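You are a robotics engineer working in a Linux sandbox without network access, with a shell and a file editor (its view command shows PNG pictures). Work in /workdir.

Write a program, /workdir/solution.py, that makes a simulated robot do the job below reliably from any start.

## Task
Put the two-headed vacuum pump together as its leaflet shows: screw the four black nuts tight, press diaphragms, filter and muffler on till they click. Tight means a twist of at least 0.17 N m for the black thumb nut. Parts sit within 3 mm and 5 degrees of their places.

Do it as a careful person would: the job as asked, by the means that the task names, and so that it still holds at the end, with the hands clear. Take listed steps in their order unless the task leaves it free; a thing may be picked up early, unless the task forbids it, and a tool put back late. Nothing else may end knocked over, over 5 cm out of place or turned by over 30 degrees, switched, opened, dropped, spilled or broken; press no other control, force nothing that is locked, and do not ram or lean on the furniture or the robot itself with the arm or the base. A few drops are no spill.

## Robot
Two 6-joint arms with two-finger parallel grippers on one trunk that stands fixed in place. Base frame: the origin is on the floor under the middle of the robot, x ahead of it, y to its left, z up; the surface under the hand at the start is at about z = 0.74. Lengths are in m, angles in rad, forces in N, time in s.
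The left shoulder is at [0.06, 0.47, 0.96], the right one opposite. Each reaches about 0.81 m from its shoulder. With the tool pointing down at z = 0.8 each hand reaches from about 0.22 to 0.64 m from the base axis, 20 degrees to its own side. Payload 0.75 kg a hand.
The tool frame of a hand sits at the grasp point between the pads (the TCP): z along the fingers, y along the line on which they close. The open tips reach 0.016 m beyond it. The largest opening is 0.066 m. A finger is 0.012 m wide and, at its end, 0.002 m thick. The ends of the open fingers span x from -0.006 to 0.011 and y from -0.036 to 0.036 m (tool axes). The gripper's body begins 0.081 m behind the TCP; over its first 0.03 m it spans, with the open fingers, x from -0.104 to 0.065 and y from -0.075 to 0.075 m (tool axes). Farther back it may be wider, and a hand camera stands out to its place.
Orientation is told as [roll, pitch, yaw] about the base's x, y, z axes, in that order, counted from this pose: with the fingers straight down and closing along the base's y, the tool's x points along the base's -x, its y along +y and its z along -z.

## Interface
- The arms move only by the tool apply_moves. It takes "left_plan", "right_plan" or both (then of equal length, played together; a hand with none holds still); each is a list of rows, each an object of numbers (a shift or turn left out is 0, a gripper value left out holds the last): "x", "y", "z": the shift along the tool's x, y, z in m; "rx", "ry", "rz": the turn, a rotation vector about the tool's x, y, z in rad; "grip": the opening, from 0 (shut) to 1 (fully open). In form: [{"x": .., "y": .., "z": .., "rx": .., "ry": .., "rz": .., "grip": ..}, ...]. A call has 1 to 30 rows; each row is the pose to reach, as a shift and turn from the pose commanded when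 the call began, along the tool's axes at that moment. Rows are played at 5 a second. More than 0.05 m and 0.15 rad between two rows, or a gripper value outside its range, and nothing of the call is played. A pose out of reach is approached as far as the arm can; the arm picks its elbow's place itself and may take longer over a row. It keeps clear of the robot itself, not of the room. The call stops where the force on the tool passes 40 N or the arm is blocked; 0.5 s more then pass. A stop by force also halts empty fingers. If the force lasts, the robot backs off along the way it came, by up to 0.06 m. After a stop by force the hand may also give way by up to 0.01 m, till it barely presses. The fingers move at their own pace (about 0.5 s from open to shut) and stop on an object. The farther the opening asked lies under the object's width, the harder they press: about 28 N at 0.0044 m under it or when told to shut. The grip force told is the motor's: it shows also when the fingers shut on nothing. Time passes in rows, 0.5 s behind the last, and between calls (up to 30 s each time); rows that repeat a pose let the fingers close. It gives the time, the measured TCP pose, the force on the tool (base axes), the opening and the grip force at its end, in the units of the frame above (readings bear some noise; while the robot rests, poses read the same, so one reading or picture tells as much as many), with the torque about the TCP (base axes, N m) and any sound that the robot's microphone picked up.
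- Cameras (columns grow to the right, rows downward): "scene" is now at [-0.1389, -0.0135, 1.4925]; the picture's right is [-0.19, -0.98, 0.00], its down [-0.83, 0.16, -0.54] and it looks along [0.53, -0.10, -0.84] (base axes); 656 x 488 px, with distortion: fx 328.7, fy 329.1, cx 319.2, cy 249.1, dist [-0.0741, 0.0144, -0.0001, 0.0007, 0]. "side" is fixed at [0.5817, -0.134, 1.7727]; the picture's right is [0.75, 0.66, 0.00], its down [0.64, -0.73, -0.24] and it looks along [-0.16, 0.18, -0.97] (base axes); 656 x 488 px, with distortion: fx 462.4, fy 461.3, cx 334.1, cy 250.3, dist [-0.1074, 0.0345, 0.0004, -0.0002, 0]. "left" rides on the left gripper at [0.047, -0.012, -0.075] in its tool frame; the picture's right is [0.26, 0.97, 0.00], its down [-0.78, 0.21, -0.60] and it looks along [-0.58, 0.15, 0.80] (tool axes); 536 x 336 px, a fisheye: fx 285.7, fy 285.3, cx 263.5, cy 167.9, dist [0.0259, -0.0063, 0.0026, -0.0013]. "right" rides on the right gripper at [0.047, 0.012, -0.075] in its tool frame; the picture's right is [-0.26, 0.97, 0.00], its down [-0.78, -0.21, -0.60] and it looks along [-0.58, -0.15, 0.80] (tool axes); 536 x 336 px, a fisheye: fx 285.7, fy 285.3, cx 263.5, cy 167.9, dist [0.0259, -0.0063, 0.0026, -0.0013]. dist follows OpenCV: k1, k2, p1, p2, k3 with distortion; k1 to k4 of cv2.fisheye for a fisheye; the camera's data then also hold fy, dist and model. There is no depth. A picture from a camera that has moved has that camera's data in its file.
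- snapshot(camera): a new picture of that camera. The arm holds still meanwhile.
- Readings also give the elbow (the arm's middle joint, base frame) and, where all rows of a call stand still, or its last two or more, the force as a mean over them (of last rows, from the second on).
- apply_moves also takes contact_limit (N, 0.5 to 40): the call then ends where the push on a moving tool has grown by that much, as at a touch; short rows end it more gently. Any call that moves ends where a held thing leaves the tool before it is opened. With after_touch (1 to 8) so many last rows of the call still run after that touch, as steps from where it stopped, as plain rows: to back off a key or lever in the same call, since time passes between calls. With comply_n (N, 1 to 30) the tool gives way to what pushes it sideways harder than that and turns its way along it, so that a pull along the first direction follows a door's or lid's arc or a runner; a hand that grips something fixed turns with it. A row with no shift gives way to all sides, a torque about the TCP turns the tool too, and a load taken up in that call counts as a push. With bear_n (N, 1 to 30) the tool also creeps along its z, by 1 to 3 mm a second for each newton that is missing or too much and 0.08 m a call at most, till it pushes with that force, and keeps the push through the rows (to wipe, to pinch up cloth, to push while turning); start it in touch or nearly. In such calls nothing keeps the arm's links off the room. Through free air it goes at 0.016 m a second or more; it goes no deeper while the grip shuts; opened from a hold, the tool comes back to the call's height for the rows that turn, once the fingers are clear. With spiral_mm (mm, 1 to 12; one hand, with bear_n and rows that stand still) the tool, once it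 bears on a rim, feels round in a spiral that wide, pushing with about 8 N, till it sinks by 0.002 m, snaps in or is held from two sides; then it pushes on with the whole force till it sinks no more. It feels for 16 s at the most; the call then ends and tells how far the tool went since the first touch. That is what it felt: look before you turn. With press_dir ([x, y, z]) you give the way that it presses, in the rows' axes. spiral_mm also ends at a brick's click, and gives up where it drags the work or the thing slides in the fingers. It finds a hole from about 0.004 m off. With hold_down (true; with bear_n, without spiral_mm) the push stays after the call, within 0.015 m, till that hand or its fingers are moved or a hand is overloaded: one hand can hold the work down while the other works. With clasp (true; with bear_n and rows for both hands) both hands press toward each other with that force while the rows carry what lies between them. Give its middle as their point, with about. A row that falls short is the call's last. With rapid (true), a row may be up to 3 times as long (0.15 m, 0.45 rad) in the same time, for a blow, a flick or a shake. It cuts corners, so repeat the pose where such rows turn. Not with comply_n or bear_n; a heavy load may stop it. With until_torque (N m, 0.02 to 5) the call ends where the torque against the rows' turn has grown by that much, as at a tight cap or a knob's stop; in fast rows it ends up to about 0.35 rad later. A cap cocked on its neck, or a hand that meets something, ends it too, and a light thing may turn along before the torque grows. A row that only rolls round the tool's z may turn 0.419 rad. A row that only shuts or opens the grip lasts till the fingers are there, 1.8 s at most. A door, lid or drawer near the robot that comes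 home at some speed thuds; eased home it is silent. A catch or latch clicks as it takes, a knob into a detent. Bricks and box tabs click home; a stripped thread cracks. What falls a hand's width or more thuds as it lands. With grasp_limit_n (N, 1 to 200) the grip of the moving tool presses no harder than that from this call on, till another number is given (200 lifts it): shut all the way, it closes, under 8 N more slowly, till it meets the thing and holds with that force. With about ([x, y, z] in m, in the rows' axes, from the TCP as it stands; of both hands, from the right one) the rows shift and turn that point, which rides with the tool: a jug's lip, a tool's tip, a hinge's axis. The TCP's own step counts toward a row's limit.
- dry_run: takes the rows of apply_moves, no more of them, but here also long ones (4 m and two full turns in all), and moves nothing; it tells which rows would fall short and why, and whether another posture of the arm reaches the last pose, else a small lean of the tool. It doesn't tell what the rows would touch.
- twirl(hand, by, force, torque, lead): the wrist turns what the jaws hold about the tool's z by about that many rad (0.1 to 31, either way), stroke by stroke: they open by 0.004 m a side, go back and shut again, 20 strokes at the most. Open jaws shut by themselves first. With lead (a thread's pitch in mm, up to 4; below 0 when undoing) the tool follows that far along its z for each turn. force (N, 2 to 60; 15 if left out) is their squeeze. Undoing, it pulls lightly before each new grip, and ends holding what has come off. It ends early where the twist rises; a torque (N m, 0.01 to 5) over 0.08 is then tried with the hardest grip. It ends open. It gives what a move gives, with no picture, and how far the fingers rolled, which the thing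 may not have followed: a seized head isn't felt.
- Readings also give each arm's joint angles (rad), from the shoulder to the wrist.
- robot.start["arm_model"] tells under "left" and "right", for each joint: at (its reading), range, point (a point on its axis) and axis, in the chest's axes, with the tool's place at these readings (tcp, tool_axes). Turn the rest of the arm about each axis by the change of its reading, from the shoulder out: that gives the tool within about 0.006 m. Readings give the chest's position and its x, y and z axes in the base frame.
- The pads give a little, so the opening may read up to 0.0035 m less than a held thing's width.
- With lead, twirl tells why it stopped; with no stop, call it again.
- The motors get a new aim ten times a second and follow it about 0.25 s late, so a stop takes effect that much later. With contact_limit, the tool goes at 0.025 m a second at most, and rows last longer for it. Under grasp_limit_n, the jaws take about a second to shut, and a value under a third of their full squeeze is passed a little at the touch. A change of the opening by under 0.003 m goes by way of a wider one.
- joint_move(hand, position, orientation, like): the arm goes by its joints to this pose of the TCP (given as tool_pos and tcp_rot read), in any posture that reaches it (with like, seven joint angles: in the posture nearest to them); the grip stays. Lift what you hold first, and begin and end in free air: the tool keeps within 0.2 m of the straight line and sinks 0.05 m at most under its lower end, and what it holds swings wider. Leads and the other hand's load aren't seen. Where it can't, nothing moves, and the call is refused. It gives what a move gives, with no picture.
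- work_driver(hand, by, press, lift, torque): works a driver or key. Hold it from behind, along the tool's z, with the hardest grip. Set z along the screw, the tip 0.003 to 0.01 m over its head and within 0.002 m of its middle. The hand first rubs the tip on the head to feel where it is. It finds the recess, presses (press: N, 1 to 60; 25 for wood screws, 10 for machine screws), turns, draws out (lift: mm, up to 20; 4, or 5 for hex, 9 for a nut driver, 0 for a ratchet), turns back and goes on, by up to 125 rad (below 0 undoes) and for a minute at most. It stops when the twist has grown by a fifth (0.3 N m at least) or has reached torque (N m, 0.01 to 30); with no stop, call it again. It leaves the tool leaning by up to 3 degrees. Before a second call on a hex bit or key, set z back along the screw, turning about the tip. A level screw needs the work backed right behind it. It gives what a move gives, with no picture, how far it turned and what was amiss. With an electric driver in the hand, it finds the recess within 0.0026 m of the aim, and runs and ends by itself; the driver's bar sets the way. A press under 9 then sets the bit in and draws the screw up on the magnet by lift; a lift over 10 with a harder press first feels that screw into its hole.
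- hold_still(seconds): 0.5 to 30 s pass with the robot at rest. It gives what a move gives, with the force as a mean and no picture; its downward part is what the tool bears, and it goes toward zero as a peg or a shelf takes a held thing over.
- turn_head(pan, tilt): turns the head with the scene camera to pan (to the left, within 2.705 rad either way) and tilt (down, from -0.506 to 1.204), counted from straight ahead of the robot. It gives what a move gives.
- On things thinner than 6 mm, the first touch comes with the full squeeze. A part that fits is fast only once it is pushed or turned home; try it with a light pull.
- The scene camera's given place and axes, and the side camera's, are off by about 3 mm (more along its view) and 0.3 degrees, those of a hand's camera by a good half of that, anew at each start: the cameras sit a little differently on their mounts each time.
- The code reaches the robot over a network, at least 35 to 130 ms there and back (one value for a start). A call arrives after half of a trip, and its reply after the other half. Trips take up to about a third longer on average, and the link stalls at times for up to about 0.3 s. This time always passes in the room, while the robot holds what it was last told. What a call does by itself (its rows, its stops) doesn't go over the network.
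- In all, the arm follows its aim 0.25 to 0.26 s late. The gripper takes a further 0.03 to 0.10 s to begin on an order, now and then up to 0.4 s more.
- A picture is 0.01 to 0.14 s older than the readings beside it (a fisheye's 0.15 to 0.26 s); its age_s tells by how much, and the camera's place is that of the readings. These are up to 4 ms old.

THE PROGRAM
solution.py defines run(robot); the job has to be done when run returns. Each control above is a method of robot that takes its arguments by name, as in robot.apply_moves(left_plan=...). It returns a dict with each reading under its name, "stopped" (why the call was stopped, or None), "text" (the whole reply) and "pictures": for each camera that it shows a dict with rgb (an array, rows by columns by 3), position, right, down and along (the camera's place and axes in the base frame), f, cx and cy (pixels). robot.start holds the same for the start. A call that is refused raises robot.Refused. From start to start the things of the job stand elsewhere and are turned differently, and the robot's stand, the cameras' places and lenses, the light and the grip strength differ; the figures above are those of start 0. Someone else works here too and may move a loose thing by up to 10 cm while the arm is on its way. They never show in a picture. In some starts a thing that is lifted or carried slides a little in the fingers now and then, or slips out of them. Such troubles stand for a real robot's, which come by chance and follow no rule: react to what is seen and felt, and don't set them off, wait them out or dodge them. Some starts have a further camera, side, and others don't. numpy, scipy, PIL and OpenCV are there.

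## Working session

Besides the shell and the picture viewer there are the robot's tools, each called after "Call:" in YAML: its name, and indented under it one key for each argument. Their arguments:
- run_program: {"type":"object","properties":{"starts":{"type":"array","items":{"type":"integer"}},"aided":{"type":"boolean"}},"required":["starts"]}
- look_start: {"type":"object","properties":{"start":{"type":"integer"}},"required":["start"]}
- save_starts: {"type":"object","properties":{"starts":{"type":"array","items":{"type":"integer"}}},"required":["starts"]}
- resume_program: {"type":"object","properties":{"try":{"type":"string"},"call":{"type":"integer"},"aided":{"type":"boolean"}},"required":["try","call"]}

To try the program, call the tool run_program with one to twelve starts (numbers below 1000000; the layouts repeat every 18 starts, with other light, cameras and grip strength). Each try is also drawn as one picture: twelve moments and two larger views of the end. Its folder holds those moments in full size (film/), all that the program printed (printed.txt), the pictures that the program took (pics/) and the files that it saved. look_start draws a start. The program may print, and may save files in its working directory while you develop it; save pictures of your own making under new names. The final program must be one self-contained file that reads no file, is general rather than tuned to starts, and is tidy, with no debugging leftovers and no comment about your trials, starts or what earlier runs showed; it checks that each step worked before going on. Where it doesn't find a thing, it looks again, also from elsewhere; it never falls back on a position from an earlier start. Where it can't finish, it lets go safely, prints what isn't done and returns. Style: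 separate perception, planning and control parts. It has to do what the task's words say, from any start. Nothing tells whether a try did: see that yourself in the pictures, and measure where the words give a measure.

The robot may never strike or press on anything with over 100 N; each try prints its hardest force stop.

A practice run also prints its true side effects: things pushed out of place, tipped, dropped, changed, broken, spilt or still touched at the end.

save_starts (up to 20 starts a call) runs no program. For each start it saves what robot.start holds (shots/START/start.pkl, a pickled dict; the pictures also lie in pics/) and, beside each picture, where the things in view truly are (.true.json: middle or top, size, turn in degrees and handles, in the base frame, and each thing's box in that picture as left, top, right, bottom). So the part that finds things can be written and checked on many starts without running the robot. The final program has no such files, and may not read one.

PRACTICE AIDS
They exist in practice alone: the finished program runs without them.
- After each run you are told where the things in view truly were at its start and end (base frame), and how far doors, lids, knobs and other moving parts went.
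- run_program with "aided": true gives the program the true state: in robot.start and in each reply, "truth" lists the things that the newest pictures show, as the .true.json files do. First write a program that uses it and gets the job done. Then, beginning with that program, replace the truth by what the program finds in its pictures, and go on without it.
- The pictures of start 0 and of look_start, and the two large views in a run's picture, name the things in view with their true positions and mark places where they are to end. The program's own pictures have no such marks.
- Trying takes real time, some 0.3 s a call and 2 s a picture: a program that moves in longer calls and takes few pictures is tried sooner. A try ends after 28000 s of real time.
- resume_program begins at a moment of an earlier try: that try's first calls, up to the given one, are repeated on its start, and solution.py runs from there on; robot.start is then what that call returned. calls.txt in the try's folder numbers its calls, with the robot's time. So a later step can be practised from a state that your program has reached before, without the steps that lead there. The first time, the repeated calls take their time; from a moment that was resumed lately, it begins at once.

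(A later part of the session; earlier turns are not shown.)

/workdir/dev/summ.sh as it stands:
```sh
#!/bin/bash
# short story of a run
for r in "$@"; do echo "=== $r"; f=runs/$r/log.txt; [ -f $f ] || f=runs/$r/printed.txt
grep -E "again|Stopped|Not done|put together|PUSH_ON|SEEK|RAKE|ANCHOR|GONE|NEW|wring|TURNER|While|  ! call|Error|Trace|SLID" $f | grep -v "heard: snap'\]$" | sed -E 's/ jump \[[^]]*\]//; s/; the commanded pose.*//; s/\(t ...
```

Call:
run_program:
  starts: [100,101,102,103,104,105,106,107,108,109,110,111]
  aided: true

```text
start 100: the program ran to its end; ended at 1392 s after 798 calls; force stops 0; side effects: none; picture: runs/039_start100/film.png
truly, at the start (base frame, m): valve plate middle [0.55, 0.144, 0.745], turned -88.0 degrees; blue pump head middle [0.58, -0.322, 0.752], turned -121.0 degrees; valve plate middle [0.525, -0.192, 0.745], turned -87.0 degrees; red pump head middle [0.531, 0.235, 0.752], turned -79.0 degrees; link pipe middle [0.434, -0.031, 0.753], turned -68.0 degrees; pump diaphragm middle [0.655, 0.157, 0.747], turned -98.0 degrees; black thumb nut middle [0.377, 0.088, 0.747], turned -95.0 degrees; black thumb nut middle [0.308, 0.01, 0.747], turned -52.0 degrees; pump diaphragm middle [0.648, -0.097, 0.747], turned -96.0 degrees; black thumb nut middle [0.364, -0.028, 0.747], turned -112.0 degrees; black thumb nut middle [0.411, -0.232, 0.747], turned -106.0 degrees; inlet filter middle [0.735, -0.266, 0.76], turned -95.0 degrees; exhaust muffler middle [0.632, 0.268, 0.755], turned -82.0 degrees; pump drive middle [0.54, -0.025, 0.79], turned -90.0 degrees
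truly, at the end (base frame, m): valve plate middle [0.54, 0.044, 0.811], turned -90.0 degrees; blue pump head middle [0.539, 0.044, 0.828], turned -90.0 degrees; valve plate middle [0.537, -0.096, 0.811], turned -90.0 degrees; red pump head middle [0.537, -0.096, 0.828], turned -90.0 degrees; link pipe middle [0.537, -0.026, 0.841], turned -91.0 degrees; pump diaphragm middle [0.54, 0.044, 0.808], turned -143.0 degrees; black thumb nut middle [0.58, 0.044, 0.835], turned -82.0 degrees; black thumb nut middle [0.498, -0.095, 0.835], turned -91.0 degrees; pump diaphragm middle [0.538, -0.096, 0.808], turned -48.0 degrees; black thumb nut middle [0.5, 0.045, 0.835], turned -124.0 degrees; black thumb nut middle [0.578, -0.096, 0.835], turned -86.0 degrees; inlet filter middle [0.539, 0.06, 0.851], turned -46.0 degrees; exhaust muffler middle [0.537, -0.112, 0.847], turned -143.0 degrees; ejector silencer middle [0.43, -0.575, 0.754], turned -90.0 degrees; cup stem middle [0.56, -0.445, 0.769], turned 90.0 degrees; cup stem middle [0.56, -0.485, 0.769], turned 90.0 degrees
The pump is put together.
END calls 798 t 1392.5 cpu 133.706047437

start 101: the program ran to its end; ended at 1510 s after 867 calls; force stops 0; side effects: none; picture: runs/039_start101/film.png
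truly, at the start (base frame, m): valve plate middle [0.529, 0.131, 0.745], turned -95.0 degrees; blue pump head middle [0.573, -0.281, 0.752], turned -103.0 degrees; valve plate middle [0.568, -0.178, 0.745], turned -89.0 degrees; red pump head middle [0.564, 0.237, 0.752], turned -103.0 degrees; link pipe middle [0.413, -0.01, 0.753], turned -104.0 degrees; pump diaphragm middle [0.665, 0.103, 0.747], turned -83.0 degrees; black thumb nut middle [0.429, 0.092, 0.747], turned -88.0 degrees; black thumb nut middle [0.41, 0.182, 0.747], turned -81.0 degrees; pump diaphragm middle [0.668, -0.164, 0.747], turned -104.0 degrees; black thumb nut middle [0.359, -0.107, 0.747], turned -88.0 degrees; black thumb nut middle [0.442, -0.154, 0.747], turned -91.0 degrees; inlet filter middle [0.694, -0.308, 0.76], turned -98.0 degrees; exhaust muffler middle [0.718, 0.231, 0.755], turned -83.0 degrees; pump drive middle [0.54, -0.025, 0.79], turned -90.0 degrees
truly, at the end (base frame, m): valve plate middle [0.538, -0.095, 0.811], turned -90.0 degrees; blue pump head middle [0.539, 0.044, 0.828], turned -90.0 degrees; valve plate middle [0.54, 0.044, 0.811], turned -90.0 degrees; red pump head middle [0.537, -0.095, 0.828], turned -89.0 degrees; link pipe middle [0.538, -0.025, 0.841], turned -91.0 degrees; pump diaphragm middle [0.539, 0.045, 0.808], turned -118.0 degrees; black thumb nut middle [0.499, 0.045, 0.835], turned -128.0 degrees; black thumb nut middle [0.579, 0.045, 0.835], turned -66.0 degrees; pump diaphragm middle [0.538, -0.095, 0.808], turned -59.0 degrees; black thumb nut middle [0.498, -0.095, 0.835], turned -130.0 degrees; black thumb nut middle [0.578, -0.095, 0.835], turned -172.0 degrees; inlet filter middle [0.539, 0.06, 0.851], turned -99.0 degrees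; exhaust muffler middle [0.538, -0.111, 0.847], turned -175.0 degrees; ejector silencer middle [0.43, -0.575, 0.754], turned -90.0 degrees; cup stem middle [0.56, -0.445, 0.769], turned 90.0 degrees; cup stem middle [0.56, -0.485, 0.769], turned 90.0 degrees
truly, parts that move: light switch rocker turns from -7 (shut) to 7 (open) degrees: 7 at the start, 7 to 7 on the way, 7 at the end
The pump is put together.
END calls 867 t 1510.1 cpu 150.693158796

start 102: the program ran to its end; ended at 1774 s after 937 calls; force stops 0; side effects: none; picture: runs/039_start102/film.png
truly, at the start (base frame, m): valve plate middle [0.542, 0.153, 0.745], turned -100.0 degrees; blue pump head middle [0.507, -0.283, 0.752], turned -98.0 degrees; valve plate middle [0.519, -0.201, 0.745], turned -86.0 degrees; red pump head middle [0.57, 0.243, 0.752], turned -81.0 degrees; link pipe middle [0.443, -0.04, 0.753], turned -88.0 degrees; pump diaphragm middle [0.64, 0.161, 0.747], turned -94.0 degrees; black thumb nut middle [0.341, -0.016, 0.747], turned -115.0 degrees; black thumb nut middle [0.439, 0.068, 0.747], turned -93.0 degrees; pump diaphragm middle [0.67, -0.189, 0.747], turned -82.0 degrees; black thumb nut middle [0.395, -0.126, 0.747], turned -60.0 degrees; black thumb nut middle [0.306, -0.064, 0.747], turned -64.0 degrees; inlet filter middle [0.606, -0.307, 0.76], turned -122.0 degrees; exhaust muffler middle [0.664, 0.254, 0.755], turned -76.0 degrees; pump drive middle [0.54, -0.025, 0.79], turned -90.0 degrees
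truly, at the end (base frame, m): valve plate middle [0.541, 0.044, 0.811], turned -90.0 degrees; blue pump head middle [0.541, 0.044, 0.828], turned -90.0 degrees; valve plate middle [0.54, -0.095, 0.811], turned -90.0 degrees; red pump head middle [0.54, -0.095, 0.828], turned -89.0 degrees; link pipe middle [0.443, -0.04, 0.753], turned -88.0 degrees; pump diaphragm middle [0.54, 0.045, 0.808], turned -134.0 degrees; black thumb nut middle [0.5, 0.045, 0.835], turned -137.0 degrees; black thumb nut middle [0.58, 0.045, 0.835], turned -151.0 degrees; pump diaphragm middle [0.54, -0.095, 0.808], turned -37.0 degrees; black thumb nut middle [0.58, -0.095, 0.835], turned 173.0 degrees; black thumb nut middle [0.46, -0.455, 0.752], turned -63.0 degrees; inlet filter middle [0.606, -0.307, 0.76], turned -122.0 degrees; exhaust muffler middle [0.664, 0.254, 0.755], turned -76.0 degrees; ejector silencer middle [0.43, -0.575, 0.754], turned -90.0 degrees; cup stem middle [0.56, -0.445, 0.769], turned 90.0 degrees; cup stem middle [0.56, -0.485, 0.769], turned 90.0 degrees
Stopped: the near right nut could not be made fast.
Not done: near right nut, link pipe, inlet filter, exhaust muffler.
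END calls 937 t 1773.8 cpu 101.689532488

start 103: the program ran to its end; ended at 184 s after 97 calls; force stops 4, the hardest at 40 N; side effects: none; picture: runs/039_start103/film.png
truly, at the start (base frame, m): valve plate middle [0.531, 0.133, 0.745], turned -88.0 degrees; blue pump head middle [0.543, -0.291, 0.752], turned -120.0 degrees; valve plate middle [0.552, -0.193, 0.745], turned -83.0 degrees; red pump head middle [0.575, 0.224, 0.752], turned -102.0 degrees; link pipe middle [0.442, -0.018, 0.753], turned -75.0 degrees; pump diaphragm middle [0.642, 0.139, 0.747], turned -74.0 degrees; black thumb nut middle [0.339, -0.028, 0.747], turned -80.0 degrees; black thumb nut middle [0.326, 0.066, 0.747], turned -106.0 degrees; pump diaphragm middle [0.633, -0.103, 0.747], turned -92.0 degrees; black thumb nut middle [0.384, -0.145, 0.747], turned -105.0 degrees; black thumb nut middle [0.362, -0.084, 0.747], turned -84.0 degrees; inlet filter middle [0.662, -0.223, 0.76], turned -86.0 degrees; exhaust muffler middle [0.695, 0.259, 0.755], turned -93.0 degrees; pump drive middle [0.54, -0.025, 0.79], turned -90.0 degrees
truly, at the end (base frame, m): valve plate middle [0.531, 0.133, 0.745], turned -88.0 degrees; blue pump head middle [0.543, -0.291, 0.752], turned -120.0 degrees; valve plate middle [0.552, -0.193, 0.745], turned -83.0 degrees; red pump head middle [0.575, 0.224, 0.752], turned -102.0 degrees; link pipe middle [0.442, -0.018, 0.753], turned -75.0 degrees; pump diaphragm middle [0.525, 0.055, 0.808], turned -112.0 degrees; black thumb nut middle [0.339, -0.028, 0.747], turned -80.0 degrees; black thumb nut middle [0.326, 0.066, 0.747], turned -106.0 degrees; pump diaphragm middle [0.659, -0.011, 0.747], turned -97.0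 degrees; black thumb nut middle [0.384, -0.145, 0.747], turned -105.0 degrees; black thumb nut middle [0.362, -0.084, 0.747], turned -84.0 degrees; inlet filter middle [0.662, -0.223, 0.76], turned -86.0 degrees; exhaust muffler middle [0.695, 0.259, 0.755], turned -93.0 degrees; ejector silencer middle [0.43, -0.575, 0.754], turned -90.0 degrees; cup stem middle [0.56, -0.445, 0.769], turned 90.0 degrees; cup stem middle [0.56, -0.485, 0.769], turned 90.0 degrees
Stopped: no pump diaphragm is to be had for the right diaphragm.
Not done: right diaphragm, right valve plate, left valve plate, red head, blue head, far left nut, near left nut, far right nut, near right nut, link pipe, inlet filter, exhaust muffler.
END calls 97 t 183.6 cpu 60.041945988

start 104: the program ran to its end; ended at 816 s after 489 calls; force stops 0; side effects: none; picture: runs/039_start104/film.png
truly, at the start (base frame, m): valve plate middle [0.545, 0.137, 0.745], turned -82.0 degrees; blue pump head middle [0.464, -0.285, 0.752], turned -68.0 degrees; valve plate middle [0.526, -0.19, 0.745], turned -82.0 degrees; red pump head middle [0.465, 0.247, 0.752], turned -95.0 degrees; link pipe middle [0.443, -0.035, 0.753], turned -92.0 degrees; pump diaphragm middle [0.655, 0.1, 0.747], turned -62.0 degrees; black thumb nut middle [0.371, 0.022, 0.747], turned -116.0 degrees; black thumb nut middle [0.447, 0.135, 0.747], turned -100.0 degrees; pump diaphragm middle [0.636, -0.13, 0.747], turned -97.0 degrees; black thumb nut middle [0.369, -0.091, 0.747], turned -107.0 degrees; black thumb nut middle [0.422, -0.188, 0.747], turned -54.0 degrees; inlet filter middle [0.698, -0.297, 0.76], turned -86.0 degrees; exhaust muffler middle [0.677, 0.185, 0.755], turned -93.0 degrees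; pump drive middle [0.54, -0.025, 0.79], turned -90.0 degrees
truly, at the end (base frame, m): valve plate middle [0.54, 0.045, 0.811], turned -90.0 degrees; blue pump head middle [0.539, 0.045, 0.828], turned -89.0 degrees; valve plate middle [0.54, -0.094, 0.811], turned -90.0 degrees; red pump head middle [0.54, -0.095, 0.828], turned -90.0 degrees; link pipe middle [0.452, -0.031, 0.753], turned -98.0 degrees; pump diaphragm middle [0.54, 0.045, 0.808], turned -104.0 degrees; black thumb nut middle [0.371, 0.022, 0.747], turned -116.0 degrees; black thumb nut middle [0.58, 0.045, 0.835], turned -91.0 degrees; pump diaphragm middle [0.54, -0.095, 0.808], turned -86.0 degrees; black thumb nut middle [0.369, -0.091, 0.747], turned -107.0 degrees; black thumb nut middle [0.422, -0.188, 0.747], turned -54.0 degrees; inlet filter middle [0.698, -0.297, 0.76], turned -86.0 degrees; exhaust muffler middle [0.677, 0.185, 0.755], turned -93.0 degrees; ejector silencer middle [0.43, -0.575, 0.754], turned -90.0 degrees; cup stem middle [0.56, -0.445, 0.769], turned 90.0 degrees; cup stem middle [0.56, -0.485, 0.769], turned 90.0 degrees
Stopped: the far left nut could not be made fast.
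Not done: far left nut, near left nut, far right nut, near right nut, link pipe, inlet filter, exhaust muffler.
END calls 489 t 815.7 cpu 136.222712224

start 105: the program ran to its end; ended at 1365 s after 782 calls; force stops 0; side effects: none; picture: runs/039_start105/film.png
truly, at the start (base frame, m): valve plate middle [0.566, 0.152, 0.745], turned -93.0 degrees; blue pump head middle [0.556, -0.31, 0.752], turned -83.0 degrees; valve plate middle [0.547, -0.2, 0.745], turned -112.0 degrees; red pump head middle [0.573, 0.244, 0.752], turned -80.0 degrees; link pipe middle [0.415, -0.017, 0.753], turned -82.0 degrees; pump diaphragm middle [0.665, 0.139, 0.747], turned -86.0 degrees; black thumb nut middle [0.391, 0.09, 0.747], turned -120.0 degrees; black thumb nut middle [0.346, 0.108, 0.747], turned -94.0 degrees; pump diaphragm middle [0.661, -0.163, 0.747], turned -112.0 degrees; black thumb nut middle [0.4, -0.112, 0.747], turned -118.0 degrees; black thumb nut middle [0.46, -0.236, 0.747], turned -72.0 degrees; inlet filter middle [0.641, -0.326, 0.76], turned -93.0 degrees; exhaust muffler middle [0.682, 0.251, 0.755], turned -113.0 degrees; pump drive middle [0.54, -0.025, 0.79], turned -90.0 degrees
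truly, at the end (base frame, m): valve plate middle [0.538, 0.044, 0.811], turned -90.0 degrees; blue pump head middle [0.539, 0.044, 0.828], turned -90.0 degrees; valve plate middle [0.539, -0.094, 0.811], turned -90.0 degrees; red pump head middle [0.538, -0.095, 0.828], turned -89.0 degrees; link pipe middle [0.538, -0.026, 0.841], turned -90.0 degrees; pump diaphragm middle [0.539, 0.045, 0.808], turned -130.0 degrees; black thumb nut middle [0.579, 0.044, 0.835], turned 175.0 degrees; black thumb nut middle [0.499, 0.045, 0.835], turned -150.0 degrees; pump diaphragm middle [0.539, -0.095, 0.808], turned -69.0 degrees; black thumb nut middle [0.499, -0.095, 0.835], turned 138.0 degrees; black thumb nut middle [0.579, -0.096, 0.835], turned -161.0 degrees; inlet filter middle [0.539, 0.06, 0.851], turned -98.0 degrees; exhaust muffler middle [0.538, -0.111, 0.847], turned 167.0 degrees; ejector silencer middle [0.43, -0.575, 0.754], turned -90.0 degrees; cup stem middle [0.56, -0.445, 0.769], turned 90.0 degrees; cup stem middle [0.56, -0.485, 0.769], turned 90.0 degrees
The pump is put together.
END calls 782 t 1365.2 cpu 108.646477883

start 106: the program ran to its end; ended at 1369 s after 764 calls; force stops 0; side effects: none; picture: runs/039_start106/film.png
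truly, at the start (base frame, m): valve plate middle [0.561, 0.151, 0.745], turned -87.0 degrees; blue pump head middle [0.547, -0.283, 0.752], turned -91.0 degrees; valve plate middle [0.525, -0.181, 0.745], turned -97.0 degrees; red pump head middle [0.472, 0.253, 0.752], turned -91.0 degrees; link pipe middle [0.431, -0.029, 0.753], turned -67.0 degrees; pump diaphragm middle [0.636, 0.07, 0.747], turned -79.0 degrees; black thumb nut middle [0.476, 0.143, 0.747], turned -100.0 degrees; black thumb nut middle [0.358, 0.088, 0.747], turned -121.0 degrees; pump diaphragm middle [0.666, -0.2, 0.747], turned -90.0 degrees; black thumb nut middle [0.358, -0.062, 0.747], turned -88.0 degrees; black thumb nut middle [0.413, -0.153, 0.747], turned -120.0 degrees; inlet filter middle [0.633, -0.31, 0.76], turned -64.0 degrees; exhaust muffler middle [0.613, 0.261, 0.755], turned -82.0 degrees; pump drive middle [0.54, -0.025, 0.79], turned -90.0 degrees
truly, at the end (base frame, m): valve plate middle [0.54, 0.045, 0.811], turned -90.0 degrees; blue pump head middle [0.538, 0.045, 0.828], turned -89.0 degrees; valve plate middle [0.54, -0.094, 0.811], turned -90.0 degrees; red pump head middle [0.538, -0.095, 0.828], turned -89.0 degrees; link pipe middle [0.538, -0.025, 0.841], turned 90.0 degrees; pump diaphragm middle [0.539, 0.045, 0.808], turned -89.0 degrees; black thumb nut middle [0.579, 0.045, 0.835], turned -93.0 degrees; black thumb nut middle [0.499, 0.045, 0.835], turned -174.0 degrees; pump diaphragm middle [0.539, -0.095, 0.808], turned -45.0 degrees; black thumb nut middle [0.499, -0.095, 0.835], turned 159.0 degrees; black thumb nut middle [0.579, -0.095, 0.835], turned -126.0 degrees; inlet filter middle [0.538, 0.061, 0.851], turned 8.0 degrees; exhaust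 muffler middle [0.539, -0.111, 0.847], turned -126.0 degrees; ejector silencer middle [0.43, -0.575, 0.754], turned -90.0 degrees; cup stem middle [0.56, -0.445, 0.769], turned 90.0 degrees; cup stem middle [0.56, -0.485, 0.769], turned 90.0 degrees
The pump is put together.
END calls 764 t 1369.4 cpu 118.603800865

start 107: the program ran to its end; ended at 158 s after 95 calls; force stops 0; side effects: none; picture: runs/039_start107/film.png
truly, at the start (base frame, m): valve plate middle [0.578, 0.137, 0.745], turned -93.0 degrees; blue pump head middle [0.48, -0.288, 0.752], turned -104.0 degrees; valve plate middle [0.541, -0.185, 0.745], turned -99.0 degrees; red pump head middle [0.566, 0.235, 0.752], turned -111.0 degrees; link pipe middle [0.439, -0.014, 0.753], turned -86.0 degrees; pump diaphragm middle [0.674, 0.103, 0.747], turned -85.0 degrees; black thumb nut middle [0.486, 0.118, 0.747], turned -76.0 degrees; black thumb nut middle [0.342, 0.101, 0.747], turned -64.0 degrees; pump diaphragm middle [0.659, -0.179, 0.747], turned -76.0 degrees; black thumb nut middle [0.382, -0.138, 0.747], turned -76.0 degrees; black thumb nut middle [0.384, -0.053, 0.747], turned -63.0 degrees; inlet filter middle [0.583, -0.325, 0.76], turned -114.0 degrees; exhaust muffler middle [0.667, 0.173, 0.755], turned -77.0 degrees; pump drive middle [0.54, -0.025, 0.79], turned -90.0 degrees
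truly, at the end (base frame, m): valve plate middle [0.578, 0.137, 0.745], turned -93.0 degrees; blue pump head middle [0.48, -0.288, 0.752], turned -104.0 degrees; valve plate middle [0.543, -0.183, 0.745], turned -101.0 degrees; red pump head middle [0.566, 0.235, 0.752], turned -111.0 degrees; link pipe middle [0.439, -0.014, 0.753], turned -86.0 degrees; pump diaphragm middle [0.54, 0.045, 0.808], turned -119.0 degrees; black thumb nut middle [0.486, 0.118, 0.747], turned -76.0 degrees; black thumb nut middle [0.342, 0.101, 0.747], turned -64.0 degrees; pump diaphragm middle [0.54, -0.095, 0.808], turned -95.0 degrees; black thumb nut middle [0.382, -0.138, 0.747], turned -76.0 degrees; black thumb nut middle [0.384, -0.053, 0.747], turned -63.0 degrees; inlet filter middle [0.583, -0.325, 0.76], turned -114.0 degrees; exhaust muffler middle [0.667, 0.173, 0.755], turned -77.0 degrees; pump drive middle [0.54, -0.025, 0.79], turned -90.0 degrees; cup stem middle [0.56, -0.445, 0.769], turned 90.0 degrees; cup stem middle [0.6, -0.445, 0.769], turned 90.0 degrees
Stopped: a pose is out of reach.
Not done: right valve plate, left valve plate, red head, blue head, far left nut, near left nut, far right nut, near right nut, link pipe, inlet filter, exhaust muffler.
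END calls 95 t 157.6 cpu 32.643477701

start 108: the program ran to its end; ended at 1520 s after 842 calls; force stops 3, the hardest at 40 N; side effects: none; picture: runs/039_start108/film.png
truly, at the start (base frame, m): valve plate middle [0.576, 0.18, 0.745], turned -80.0 degrees; blue pump head middle [0.501, -0.281, 0.752], turned -69.0 degrees; valve plate middle [0.539, -0.185, 0.745], turned -87.0 degrees; red pump head middle [0.451, 0.224, 0.752], turned -92.0 degrees; link pipe middle [0.443, -0.018, 0.753], turned -90.0 degrees; pump diaphragm middle [0.668, 0.145, 0.747], turned -90.0 degrees; black thumb nut middle [0.367, 0.07, 0.747], turned -114.0 degrees; black thumb nut middle [0.449, 0.145, 0.747], turned -57.0 degrees; pump diaphragm middle [0.662, -0.094, 0.747], turned -116.0 degrees; black thumb nut middle [0.361, -0.104, 0.747], turned -77.0 degrees; black thumb nut middle [0.425, -0.155, 0.747], turned -90.0 degrees; inlet filter middle [0.649, -0.21, 0.76], turned -104.0 degrees; exhaust muffler middle [0.664, 0.228, 0.755], turned -58.0 degrees; pump drive middle [0.54, -0.025, 0.79], turned -90.0 degrees
truly, at the end (base frame, m): valve plate middle [0.525, 0.053, 0.811], turned -89.0 degrees; blue pump head middle [0.526, 0.052, 0.828], turned -89.0 degrees; valve plate middle [0.527, -0.087, 0.811], turned -88.0 degrees; red pump head middle [0.527, -0.087, 0.828], turned -88.0 degrees; link pipe middle [0.526, -0.018, 0.841], turned -90.0 degrees; pump diaphragm middle [0.528, -0.087, 0.808], turned -162.0 degrees; black thumb nut middle [0.485, 0.053, 0.835], turned -145.0 degrees; black thumb nut middle [0.565, 0.054, 0.835], turned -128.0 degrees; pump diaphragm middle [0.525, 0.053, 0.808], turned -22.0 degrees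; black thumb nut middle [0.488, -0.087, 0.835], turned -114.0 degrees; black thumb nut middle [0.568, -0.086, 0.835], turned -175.0 degrees; inlet filter middle [0.526, 0.068, 0.851], turned -110.0 degrees; exhaust muffler middle [0.527, -0.103, 0.847], turned -114.0 degrees; ejector silencer middle [0.43, -0.575, 0.754], turned -90.0 degrees; cup stem middle [0.56, -0.445, 0.769], turned 90.0 degrees; cup stem middle [0.56, -0.485, 0.769], turned 90.0 degrees
The pump is put together.
END calls 842 t 1519.9 cpu 155.613401917

start 109: the program ran to its end; ended at 1465 s after 846 calls; force stops 3, the hardest at 40 N; side effects: none; picture: runs/039_start109/film.png
truly, at the start (base frame, m): valve plate middle [0.532, 0.132, 0.745], turned -92.0 degrees; blue pump head middle [0.51, -0.309, 0.752], turned -103.0 degrees; valve plate middle [0.535, -0.211, 0.745], turned -70.0 degrees; red pump head middle [0.534, 0.237, 0.752], turned -82.0 degrees; link pipe middle [0.405, -0.034, 0.753], turned -84.0 degrees; pump diaphragm middle [0.668, 0.112, 0.747], turned -74.0 degrees; black thumb nut middle [0.366, 0.068, 0.747], turned -98.0 degrees; black thumb nut middle [0.439, 0.155, 0.747], turned -99.0 degrees; pump diaphragm middle [0.65, -0.146, 0.747], turned -109.0 degrees; black thumb nut middle [0.353, -0.056, 0.747], turned -96.0 degrees; black thumb nut middle [0.325, -0.123, 0.747], turned -89.0 degrees; inlet filter middle [0.616, -0.333, 0.76], turned -118.0 degrees; exhaust muffler middle [0.625, 0.212, 0.755], turned -84.0 degrees; pump drive middle [0.54, -0.025, 0.79], turned -90.0 degrees; cup stem middle [0.56, -0.445, 0.769], turned 90.0 degrees
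truly, at the end (base frame, m): valve plate middle [0.519, 0.032, 0.811], turned -82.0 degrees; blue pump head middle [0.519, 0.031, 0.828], turned -83.0 degrees; valve plate middle [0.537, -0.107, 0.811], turned -82.0 degrees; red pump head middle [0.537, -0.107, 0.828], turned -81.0 degrees; link pipe middle [0.528, -0.038, 0.841], turned -83.0 degrees; pump diaphragm middle [0.537, -0.107, 0.808], turned 168.0 degrees; black thumb nut middle [0.48, 0.027, 0.835], turned -137.0 degrees; black thumb nut middle [0.559, 0.037, 0.835], turned -179.0 degrees; pump diaphragm middle [0.519, 0.032, 0.808], turned -90.0 degrees; black thumb nut middle [0.498, -0.112, 0.835], turned -158.0 degrees; black thumb nut middle [0.577, -0.102, 0.835], turned -88.0 degrees; inlet filter middle [0.517, 0.047, 0.851], turned -124.0 degrees; exhaust muffler middle [0.539, -0.123, 0.847], turned -120.0 degrees; cup stem middle [0.56, -0.445, 0.769], turned 90.0 degrees; ejector silencer middle [0.43, -0.575, 0.754], turned -90.0 degrees; cup stem middle [0.56, -0.485, 0.769], turned 90.0 degrees
The pump is put together.
END calls 846 t 1464.5 cpu 159.917870913

start 110: the program ran to its end; ended at 1498 s after 829 calls; force stops 0; side effects: none; picture: runs/039_start110/film.png
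truly, at the start (base frame, m): valve plate middle [0.562, 0.127, 0.745], turned -87.0 degrees; blue pump head middle [0.536, -0.294, 0.752], turned -52.0 degrees; valve plate middle [0.559, -0.191, 0.745], turned -96.0 degrees; red pump head middle [0.555, 0.225, 0.752], turned -102.0 degrees; link pipe middle [0.419, -0.005, 0.753], turned -73.0 degrees; pump diaphragm middle [0.659, 0.138, 0.747], turned -66.0 degrees; black thumb nut middle [0.416, 0.098, 0.747], turned -106.0 degrees; black thumb nut middle [0.327, 0.085, 0.747], turned -85.0 degrees; pump diaphragm middle [0.658, -0.21, 0.747], turned -109.0 degrees; black thumb nut middle [0.35, -0.019, 0.747], turned -127.0 degrees; black thumb nut middle [0.416, -0.23, 0.747], turned -123.0 degrees; inlet filter middle [0.621, -0.306, 0.76], turned -91.0 degrees; exhaust muffler middle [0.699, 0.257, 0.755], turned -116.0 degrees; pump drive middle [0.54, -0.025, 0.79], turned -90.0 degrees
truly, at the end (base frame, m): valve plate middle [0.539, 0.046, 0.811], turned -90.0 degrees; blue pump head middle [0.539, 0.045, 0.828], turned -89.0 degrees; valve plate middle [0.539, -0.095, 0.811], turned -90.0 degrees; red pump head middle [0.539, -0.095, 0.828], turned -88.0 degrees; link pipe middle [0.539, -0.025, 0.841], turned -90.0 degrees; pump diaphragm middle [0.54, 0.045, 0.808], turned -104.0 degrees; black thumb nut middle [0.58, 0.045, 0.835], turned -81.0 degrees; black thumb nut middle [0.5, 0.045, 0.835], turned -88.0 degrees; pump diaphragm middle [0.54, -0.095, 0.808], turned -118.0 degrees; black thumb nut middle [0.5, -0.095, 0.835], turned 178.0 degrees; black thumb nut middle [0.58, -0.095, 0.835], turned -93.0 degrees; inlet filter middle [0.538, 0.061, 0.851], turned -19.0 degrees; exhaust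 muffler middle [0.539, -0.111, 0.847], turned -137.0 degrees; ejector silencer middle [0.43, -0.575, 0.754], turned -90.0 degrees; cup stem middle [0.56, -0.445, 0.769], turned 90.0 degrees; cup stem middle [0.56, -0.485, 0.769], turned 90.0 degrees
The pump is put together.
END calls 829 t 1497.8 cpu 112.198451374

start 111: the program ran to its end; ended at 1288 s after 693 calls; force stops 1, the hardest at 40 N; side effects: none; picture: runs/039_start111/film.png
truly, at the start (base frame, m): valve plate middle [0.566, 0.133, 0.745], turned -85.0 degrees; blue pump head middle [0.511, -0.325, 0.752], turned -103.0 degrees; valve plate middle [0.548, -0.225, 0.745], turned -104.0 degrees; red pump head middle [0.455, 0.22, 0.752], turned -86.0 degrees; link pipe middle [0.389, -0.008, 0.753], turned -78.0 degrees; pump diaphragm middle [0.661, 0.103, 0.747], turned -100.0 degrees; black thumb nut middle [0.478, 0.141, 0.747], turned -71.0 degrees; black thumb nut middle [0.376, 0.107, 0.747], turned -123.0 degrees; pump diaphragm middle [0.662, -0.206, 0.747], turned -78.0 degrees; black thumb nut middle [0.444, -0.098, 0.747], turned -70.0 degrees; black thumb nut middle [0.36, -0.14, 0.747], turned -120.0 degrees; inlet filter middle [0.63, -0.326, 0.76], turned -111.0 degrees; exhaust muffler middle [0.632, 0.251, 0.755], turned -84.0 degrees; pump drive middle [0.54, -0.025, 0.79], turned -90.0 degrees
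truly, at the end (base frame, m): valve plate middle [0.54, 0.043, 0.811], turned 89.0 degrees; blue pump head middle [0.541, 0.042, 0.828], turned -91.0 degrees; valve plate middle [0.537, -0.096, 0.811], turned -91.0 degrees; red pump head middle [0.537, -0.097, 0.828], turned -91.0 degrees; link pipe middle [0.389, -0.008, 0.753], turned -78.0 degrees; pump diaphragm middle [0.54, 0.043, 0.808], turned -132.0 degrees; black thumb nut middle [0.58, 0.043, 0.835], turned -148.0 degrees; black thumb nut middle [0.5, 0.044, 0.835], turned -134.0 degrees; pump diaphragm middle [0.538, -0.097, 0.808], turned -99.0 degrees; black thumb nut middle [0.578, -0.097, 0.835], turned -136.0 degrees; black thumb nut middle [0.36, -0.14, 0.747], turned -120.0 degrees; inlet filter middle [0.63, -0.326, 0.76], turned -111.0 degrees; exhaust muffler middle [0.632, 0.251, 0.755], turned -84.0 degrees; ejector silencer middle [0.43, -0.575, 0.754], turned -90.0 degrees; cup stem middle [0.56, -0.445, 0.769], turned 90.0 degrees; cup stem middle [0.56, -0.485, 0.769], turned 90.0 degrees
Stopped: the far right nut could not be made fast.
Not done: far right nut, near right nut, link pipe, inlet filter, exhaust muffler.
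END calls 693 t 1287.6 cpu 98.537176466
```

```bash
cd /workdir; W=200 dev/summ.sh 039_start104 039_start107 039_start103
```

```text
=== 039_start104
 look v0013 t22.1 r B0.78  | NEW pump diaphragm [ 634.09 -125.47]
  ANCHOR c20 l adriftFalse miss [-0.8  1.  -7.3] st0.553
 look v0025 t43.4 l B0.86  | GONE pump diaphragm [654.42 106.24]
left diaphragm: the pump diaphragm is no longer where it was; trying again.
  RAKE blue pump head [ 462. -280.  740.] pull [-42. -28.   0.]
  RAKED [array([ 432., -305.])]
  RAKE blue pump head [ 429. -300.  740.] pull [-42. -28.   0.]
  RAKED [array([ 400., -327.])]
  TURNER l width 80 tilt40
  SEEK 0.22 -> 0.20 [0. 0. 0. 0. 0. 0.]
 look v0390 t618.1 l B0.20 driv64:0.2 plat36:0.0 filt46:0.5 nut50:0.2 head266:0.1 | grip  at [ 40.3  70.3  93.4   0.2   0.  132.1] TRUE [40. 70. 92.] yaw 24 tilt 0 h15 | NEW black thumb nut [371.2  -6
  SEEK 0.25 -> 0.22 [0. 0. 0. 0. 0. 0.]
 look v0402 t658.5 l B0.70 driv64:0.6 plat30:0.5 nut37:0.1 nut27:0.5 | grip  at [ 40.3  70.3  93.4   0.2   0.  132.1] TRUE [40. 70. 90.] yaw 115 tilt 0 h15 | NEW black thumb nut [ 419.76 -177.34]
 look v0414 t697.3 l B0.71 nut35:0.1 | grip  at [ 40.3  70.3  93.4   0.2   0.  132.1] TRUE [40. 70. 88.] yaw -147 tilt 0 h15 | NEW black thumb nut [367.81 -83.2 ] | GONE black thumb nut [374.38 -73.61
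  wring g34 sq0.1 [ 0.14  0.11 -0.02  0.07  0.11  0.14] over 13.0 -> 13.0 z93.4
  wring g0 sq32.6 [0.27 0.29 0.33 0.4  0.36 0.2 ] over 13.0 -> 33.0 z93.4
   ! call 437 t=742.2 stopped in row 3 (left hand): the held thing left the tool
far left nut: the hand was stopped in turning a nut; trying again.
  ANCHOR c441 l adriftTrue miss [ -1.6   3.2 -11.8] st0.585
  TURNER l width 80 tilt40
   ! call 453 t=766.9 stopped in row 9 (left hand): the held thing left the tool
far left nut: the hand was stopped in turning a nut; trying again.
  ANCHOR c457 l adriftTrue miss [ -1.7   0.2 -10.2] st0.583
  TURNER l width 80 tilt40
  SEEK 0.37 -> 0.36 [0. 0. 0. 0. 0. 0.]
   ! call 468 t=786.8 stopped in row 13 (left hand): the held thing left the tool
far left nut: the hand was stopped in turning a nut; trying again.
  ANCHOR c472 l adriftTrue miss [  2.    5.6 -10.3] st0.584
  TURNER l width 80 tilt40
   ! call 481 t=804.1 stopped in row 10 (left hand): the held thing left the tool
far left nut: the hand was stopped in turning a nut; trying again.
Stopped: the far left nut could not be made fast.
  ANCHOR c488 l adriftTrue miss [ 2.1 -0.2 -7.2] st0.375
Not done: far left nut, near left nut, far right nut, near right nut, link pipe, inlet filter, exhaust muffler.
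=== 039_start107
 look v0009 t14.9 r B0.89 filt60:0.6 | NEW blue pump head [ 484.79 -291.46] | NEW black thumb nut [345.71  97.97] | NEW black thumb nut [387.68 -56.27] | GONE blue pump head [ 481.65 -291.43] | GONE b
   ! call 89 t=151.9 stopped in row 4 (right hand): the held thing left the tool
right valve plate: the valve plate slipped out of the fingers; trying again.
Stopped: a pose is out of reach.
While letting go: a pose is out of reach.
Not done: right valve plate, left valve plate, red head, blue head, far left nut, near left nut, far right nut, near right nut, link pipe, inlet filter, exhaust muffler.
=== 039_start103
 look v0019 t32.9 l B0.85  | NEW pump diaphragm [ 634.8  -104.76]
   ! call 59 t=93.0 stopped in row 4 (left hand): the force on the tool passed its limit at 40 N 
   ! call 60 t=94.3 stopped in row 4 (left hand): the force on the tool passed its limit at 40 N 
   ! call 61 t=95.5 stopped in row 4 (left hand): the force on the tool passed its limit at 40 N 
  ANCHOR c67 l adriftTrue miss [-4.9 -0.8 -4. ] st0.352
 look v0071 t125.7 r B0.80  | GONE pump diaphragm [ 633.93 -104.35]
right diaphragm: the pump diaphragm is no longer where it was; trying again.
 look v0074 t128.8 r B0.77  | NEW pump diaphragm [660.8  -16.66]
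   ! call 88 t=159.8 stopped in row 3 (left hand): the force on the tool passed its limit at 40 N 
Stopped: no pump diaphragm is to be had for the right diaphragm.
  ANCHOR c96 l adriftTrue miss [-4.9 -1.  -3.9] st0.351
Not done: right diaphragm, right valve plate, left valve plate, red head, blue head, far left nut, near left nut, far right nut, near right nut, link pipe, inlet filter, exhaust muffler.
```

```bash
cd /workdir; W=170 dev/summ.sh 039_start102 039_start111
```

```text
=== 039_start102
 look v0037 t54.6 l B0.89 diap78:0.9 | grip [ 6.6 -0.1 21.6] at [  0.2  70.2  87.3  -0.1   0.2 -39.8] TRUE [ 1. 69. 87.] yaw -44 tilt 0 h14 | NEW black thumb nut [ 403.59
  TURNER l width 72 tilt32
  wring g34 sq0.0 [0.08 0.07 0.02 0.   0.08 0.07] over 15.0 -> 14.0 z87.7
  wring g0 sq22.6 [0.24 0.27 0.27 0.44 0.37 0.28] over 14.0 -> 32.0 z87.7
  wring g0 sq23.0 [0.38 0.24 0.08 0.39 0.35 0.29] over 32.0 -> 34.0 z87.6
  wring g0 sq23.2 [0.36 0.3  0.16 0.39 0.38 0.32] over 34.0 -> 35.0 z87.6
  TURNER l width 128 tilt20
  wring g34 sq0.1 [ 0.06  0.   -0.01  0.03  0.06  0.08] over 19.0 -> 19.0 z89.1
  wring g0 sq23.4 [0.36 0.32 0.23 0.14 0.37 0.36] over 19.0 -> 34.0 z88.3
  wring g0 sq23.1 [0.23 0.43 0.27 0.2  0.31 0.37] over 34.0 -> 35.0 z87.8
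  wring g0 sq22.5 [0.18 0.37 0.24 0.2  0.31 0.37] over 35.0 -> 36.0 z87.7
  TURNER r width 96 tilt28
  wring g34 sq0.1 [ 0.11  0.02 -0.01 -0.01  0.07  0.08] over 65.0 -> 65.0 z88.1
  wring g0 sq22.7 [0.37 0.4  0.48 0.29 0.19 0.44] over 65.0 -> 82.0 z88.0
  wring g0 sq23.8 [0.28 0.14 0.36 0.26 0.22 0.42] over 82.0 -> 83.0 z88.1
  wring g0 sq23.2 [0.33 0.13 0.31 0.29 0.24 0.32] over 83.0 -> 84.0 z88.2
   ! call 577 t=1004.4 None ['heard: thud']
  TURNER r width 144 tilt8
  wring g34 sq0.0 [0.04 0.03 0.04 0.03 0.06 0.  ] over -2160.0 -> -2160.0 z94.0
  wring g0 sq22.8 [0.06 0.04 0.1  0.01 0.07 0.03] over -2160.0 -> -2160.0 z94.0
   ! call 629 t=1146.4 stopped in row 3 (right hand): the held thing left the tool
near right nut: the hand was stopped in turning a nut; trying again.
  ANCHOR c633 r adriftTrue miss [ -0.3  -1.8 -10.3] st0.582
  TURNER r width 144 tilt8
  wring g34 sq0.0 [0.02 0.01 0.   0.02 0.04 0.01] over -2160.0 -> -2160.0 z94.0
  wring g0 sq23.0 [-0.02 -0.01 -0.02  0.01  0.01  0.03] over -2160.0 -> -2160.0 z94.0
  wring g0 sq17.1 [0.01 0.   0.02 0.03 0.03 0.03] over -2160.0 -> -2160.0 z94.0
  wring g0 sq18.4 [0.   0.04 0.   0.01 0.02 0.01] over -2160.0 -> -2160.0 z94.0
  wring g0 sq17.4 [-0.02 -0.05  0.01  0.03  0.04  0.03] over -2160.0 -> -2160.0 z94.0
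  wring g0 sq18.0 [0.01 0.08 0.01 0.03 0.04 0.06] over -2160.0 -> -2160.0 z94.0
  wring g0 sq18.2 [ 0.04  0.02  0.02 -0.01  0.01  0.04] over -2160.0 -> -2160.0 z94.0
  wring g0 sq18.3 [0.   0.07 0.03 0.   0.04 0.01] over -2160.0 -> -2160.0 z94.0
  wring g0 sq18.8 [0.04 0.   0.02 0.02 0.01 0.05] over -2160.0 -> -2160.0 z94.0
near right nut: the near right nut is not tight; trying again.
  TURNER r width 144 tilt8
  wring g34 sq0.1 [0.01 0.05 0.04 0.01 0.03 0.04] over -2160.0 -> -2160.0 z94.0
  wring g0 sq23.0 [ 0.08 -0.02  0.06  0.02 -0.01 -0.01] over -2160.0 -> -2160.0 z94.0
  wring g0 sq16.9 [0.   0.06 0.03 0.01 0.01 0.03] over -2160.0 -> -2160.0 z94.0
  wring g0 sq17.8 [0.05 0.02 0.01 0.03 0.03 0.02] over -2160.0 -> -2160.0 z94.0
  wring g0 sq17.6 [ 0.03  0.   -0.01 -0.01  0.02  0.05] over -2160.0 -> -2160.0 z94.0
  wring g0 sq17.9 [0.05 0.06 0.07 0.02 0.   0.04] over -2160.0 -> -2160.0 z94.0
  wring g0 sq18.4 [ 0.1   0.03 -0.01 -0.04  0.04 -0.02] over -2160.0 -> -2160.0 z94.0
  wring g0 sq18.1 [ 0.    0.02 -0.02  0.03  0.03  0.03] over -2160.0 -> -2160.0 z94.0
  wring g0 sq17.6 [ 0.04  0.01 -0.03 -0.02  0.02  0.01] over -2160.0 -> -2160.0 z94.0
near right nut: the near right nut is not tight; trying again.
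  TURNER r width 144 tilt8
  wring g34 sq0.0 [ 0.03  0.02  0.02  0.    0.05 -0.01] over -2160.0 -> -2160.0 z94.0
  wring g0 sq17.7 [ 0.01  0.03 -0.02 -0.02  0.    0.03] over -2160.0 -> -2160.0 z94.0
  wring g0 sq17.6 [ 0.05  0.03 -0.03  0.05  0.    0.03] over -2160.0 -> -2160.0 z94.0
  wring g0 sq18.2 [0.07 0.   0.02 0.04 0.01 0.02] over -2160.0 -> -2160.0 z94.0
  wring g0 sq18.5 [-0.01  0.03  0.01  0.05 -0.01  0.  ] over -2160.0 -> -2160.0 z94.0
  wring g0 sq18.7 [ 0.03  0.06 -0.01 -0.01  0.04  0.04] over -2160.0 -> -2160.0 z94.0
  wring g0 sq18.2 [0.08 0.01 0.01 0.05 0.06 0.02] over -2160.0 -> -2160.0 z94.0
  wring g0 sq18.1 [0.04 0.04 0.05 0.03 0.   0.05] over -2160.0 -> -2160.0 z94.0
  wring g0 sq18.0 [0.02 0.05 0.03 0.01 0.03 0.01] over -2160.0 -> -2160.0 z94.0
near right nut: the near right nut is not tight; trying again.
Stopped: the near right nut could not be made fast.
Not done: near right nut, link pipe, inlet filter, exhaust muffler.
=== 039_start111
  TURNER l width 80 tilt36
  wring g34 sq0.3 [ 0.08 -0.01 -0.01  0.03  0.08  0.09] over 18.0 -> 18.0 z87.5
  wring g0 sq32.0 [0.4  0.43 0.42 0.43 0.33 0.39] over 18.0 -> 37.0 z87.5
  wring g0 sq31.7 [0.38 0.24 0.38 0.42 0.38 0.21] over 37.0 -> 38.0 z87.5
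  wring g0 sq32.5 [0.48 0.3  0.31 0.48 0.42 0.31] over 38.0 -> 41.0 z87.5
  TURNER l width 120 tilt20
  wring g34 sq0.0 [0.05 0.02 0.   0.02 0.02 0.04] over 22.0 -> 22.0 z87.4
  wring g0 sq32.2 [0.3  0.25 0.39 0.49 0.34 0.35] over 22.0 -> 36.0 z87.1
  wring g0 sq31.6 [0.54 0.44 0.24 0.2  0.51 0.43] over 36.0 -> 41.0 z87.0
  wring g0 sq31.8 [0.44 0.47 0.33 0.21 0.47 0.5 ] over 41.0 -> 43.0 z87.0
  TURNER r width 100 tilt28
  wring g34 sq0.0 [ 0.06  0.01 -0.01  0.05  0.09  0.14] over 56.0 -> 56.0 z92.7
  wring g0 sq32.1 [0.33 0.32 0.37 0.41 0.41 0.25] over 56.0 -> 75.0 z92.7
   ! call 567 t=1014.1 stopped in row 3 (right hand): the force on the tool passed its limit at 40 N 
far right nut: the hand was stopped in turning a nut; trying again.
  ANCHOR c571 r adriftTrue miss [-2.8  1.6 -9.4] st0.580
  TURNER r width 104 tilt28
   ! call 591 t=1073.6 stopped in row 18 (right hand): the held thing left the tool
far right nut: the hand was stopped in turning a nut; trying again.
  ANCHOR c595 r adriftTrue miss [ -2.   -1.9 -17.6] st0.579
  TURNER r width 104 tilt28
  wring g34 sq0.2 [ 0.05  0.07 -0.01  0.03  0.09  0.13] over 75.0 -> 75.0 z92.7
  wring g0 sq31.5 [0.53 0.29 0.19 0.53 0.45 0.37] over 75.0 -> 78.0 z92.7
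  wring g0 sq32.4 [0.5  0.33 0.16 0.44 0.44 0.38] over 78.0 -> 80.0 z92.7
  wring g0 sq31.8 [ 0.49  0.36 -0.01  0.38  0.39  0.31] over 80.0 -> 82.0 z92.7
far right nut: the far right nut is not tight; trying again.
  TURNER r width 96 tilt24
   ! call 685 t=1278.0 stopped in row 17 (right hand): the held thing left the tool
far right nut: the hand was stopped in turning a nut; trying again.
Stopped: the far right nut could not be made fast.
  ANCHOR c692 r adriftTrue miss [-0.4  2.1 -9.9] st0.358
Not done: far right nut, near right nut, link pipe, inlet filter, exhaust muffler.
```

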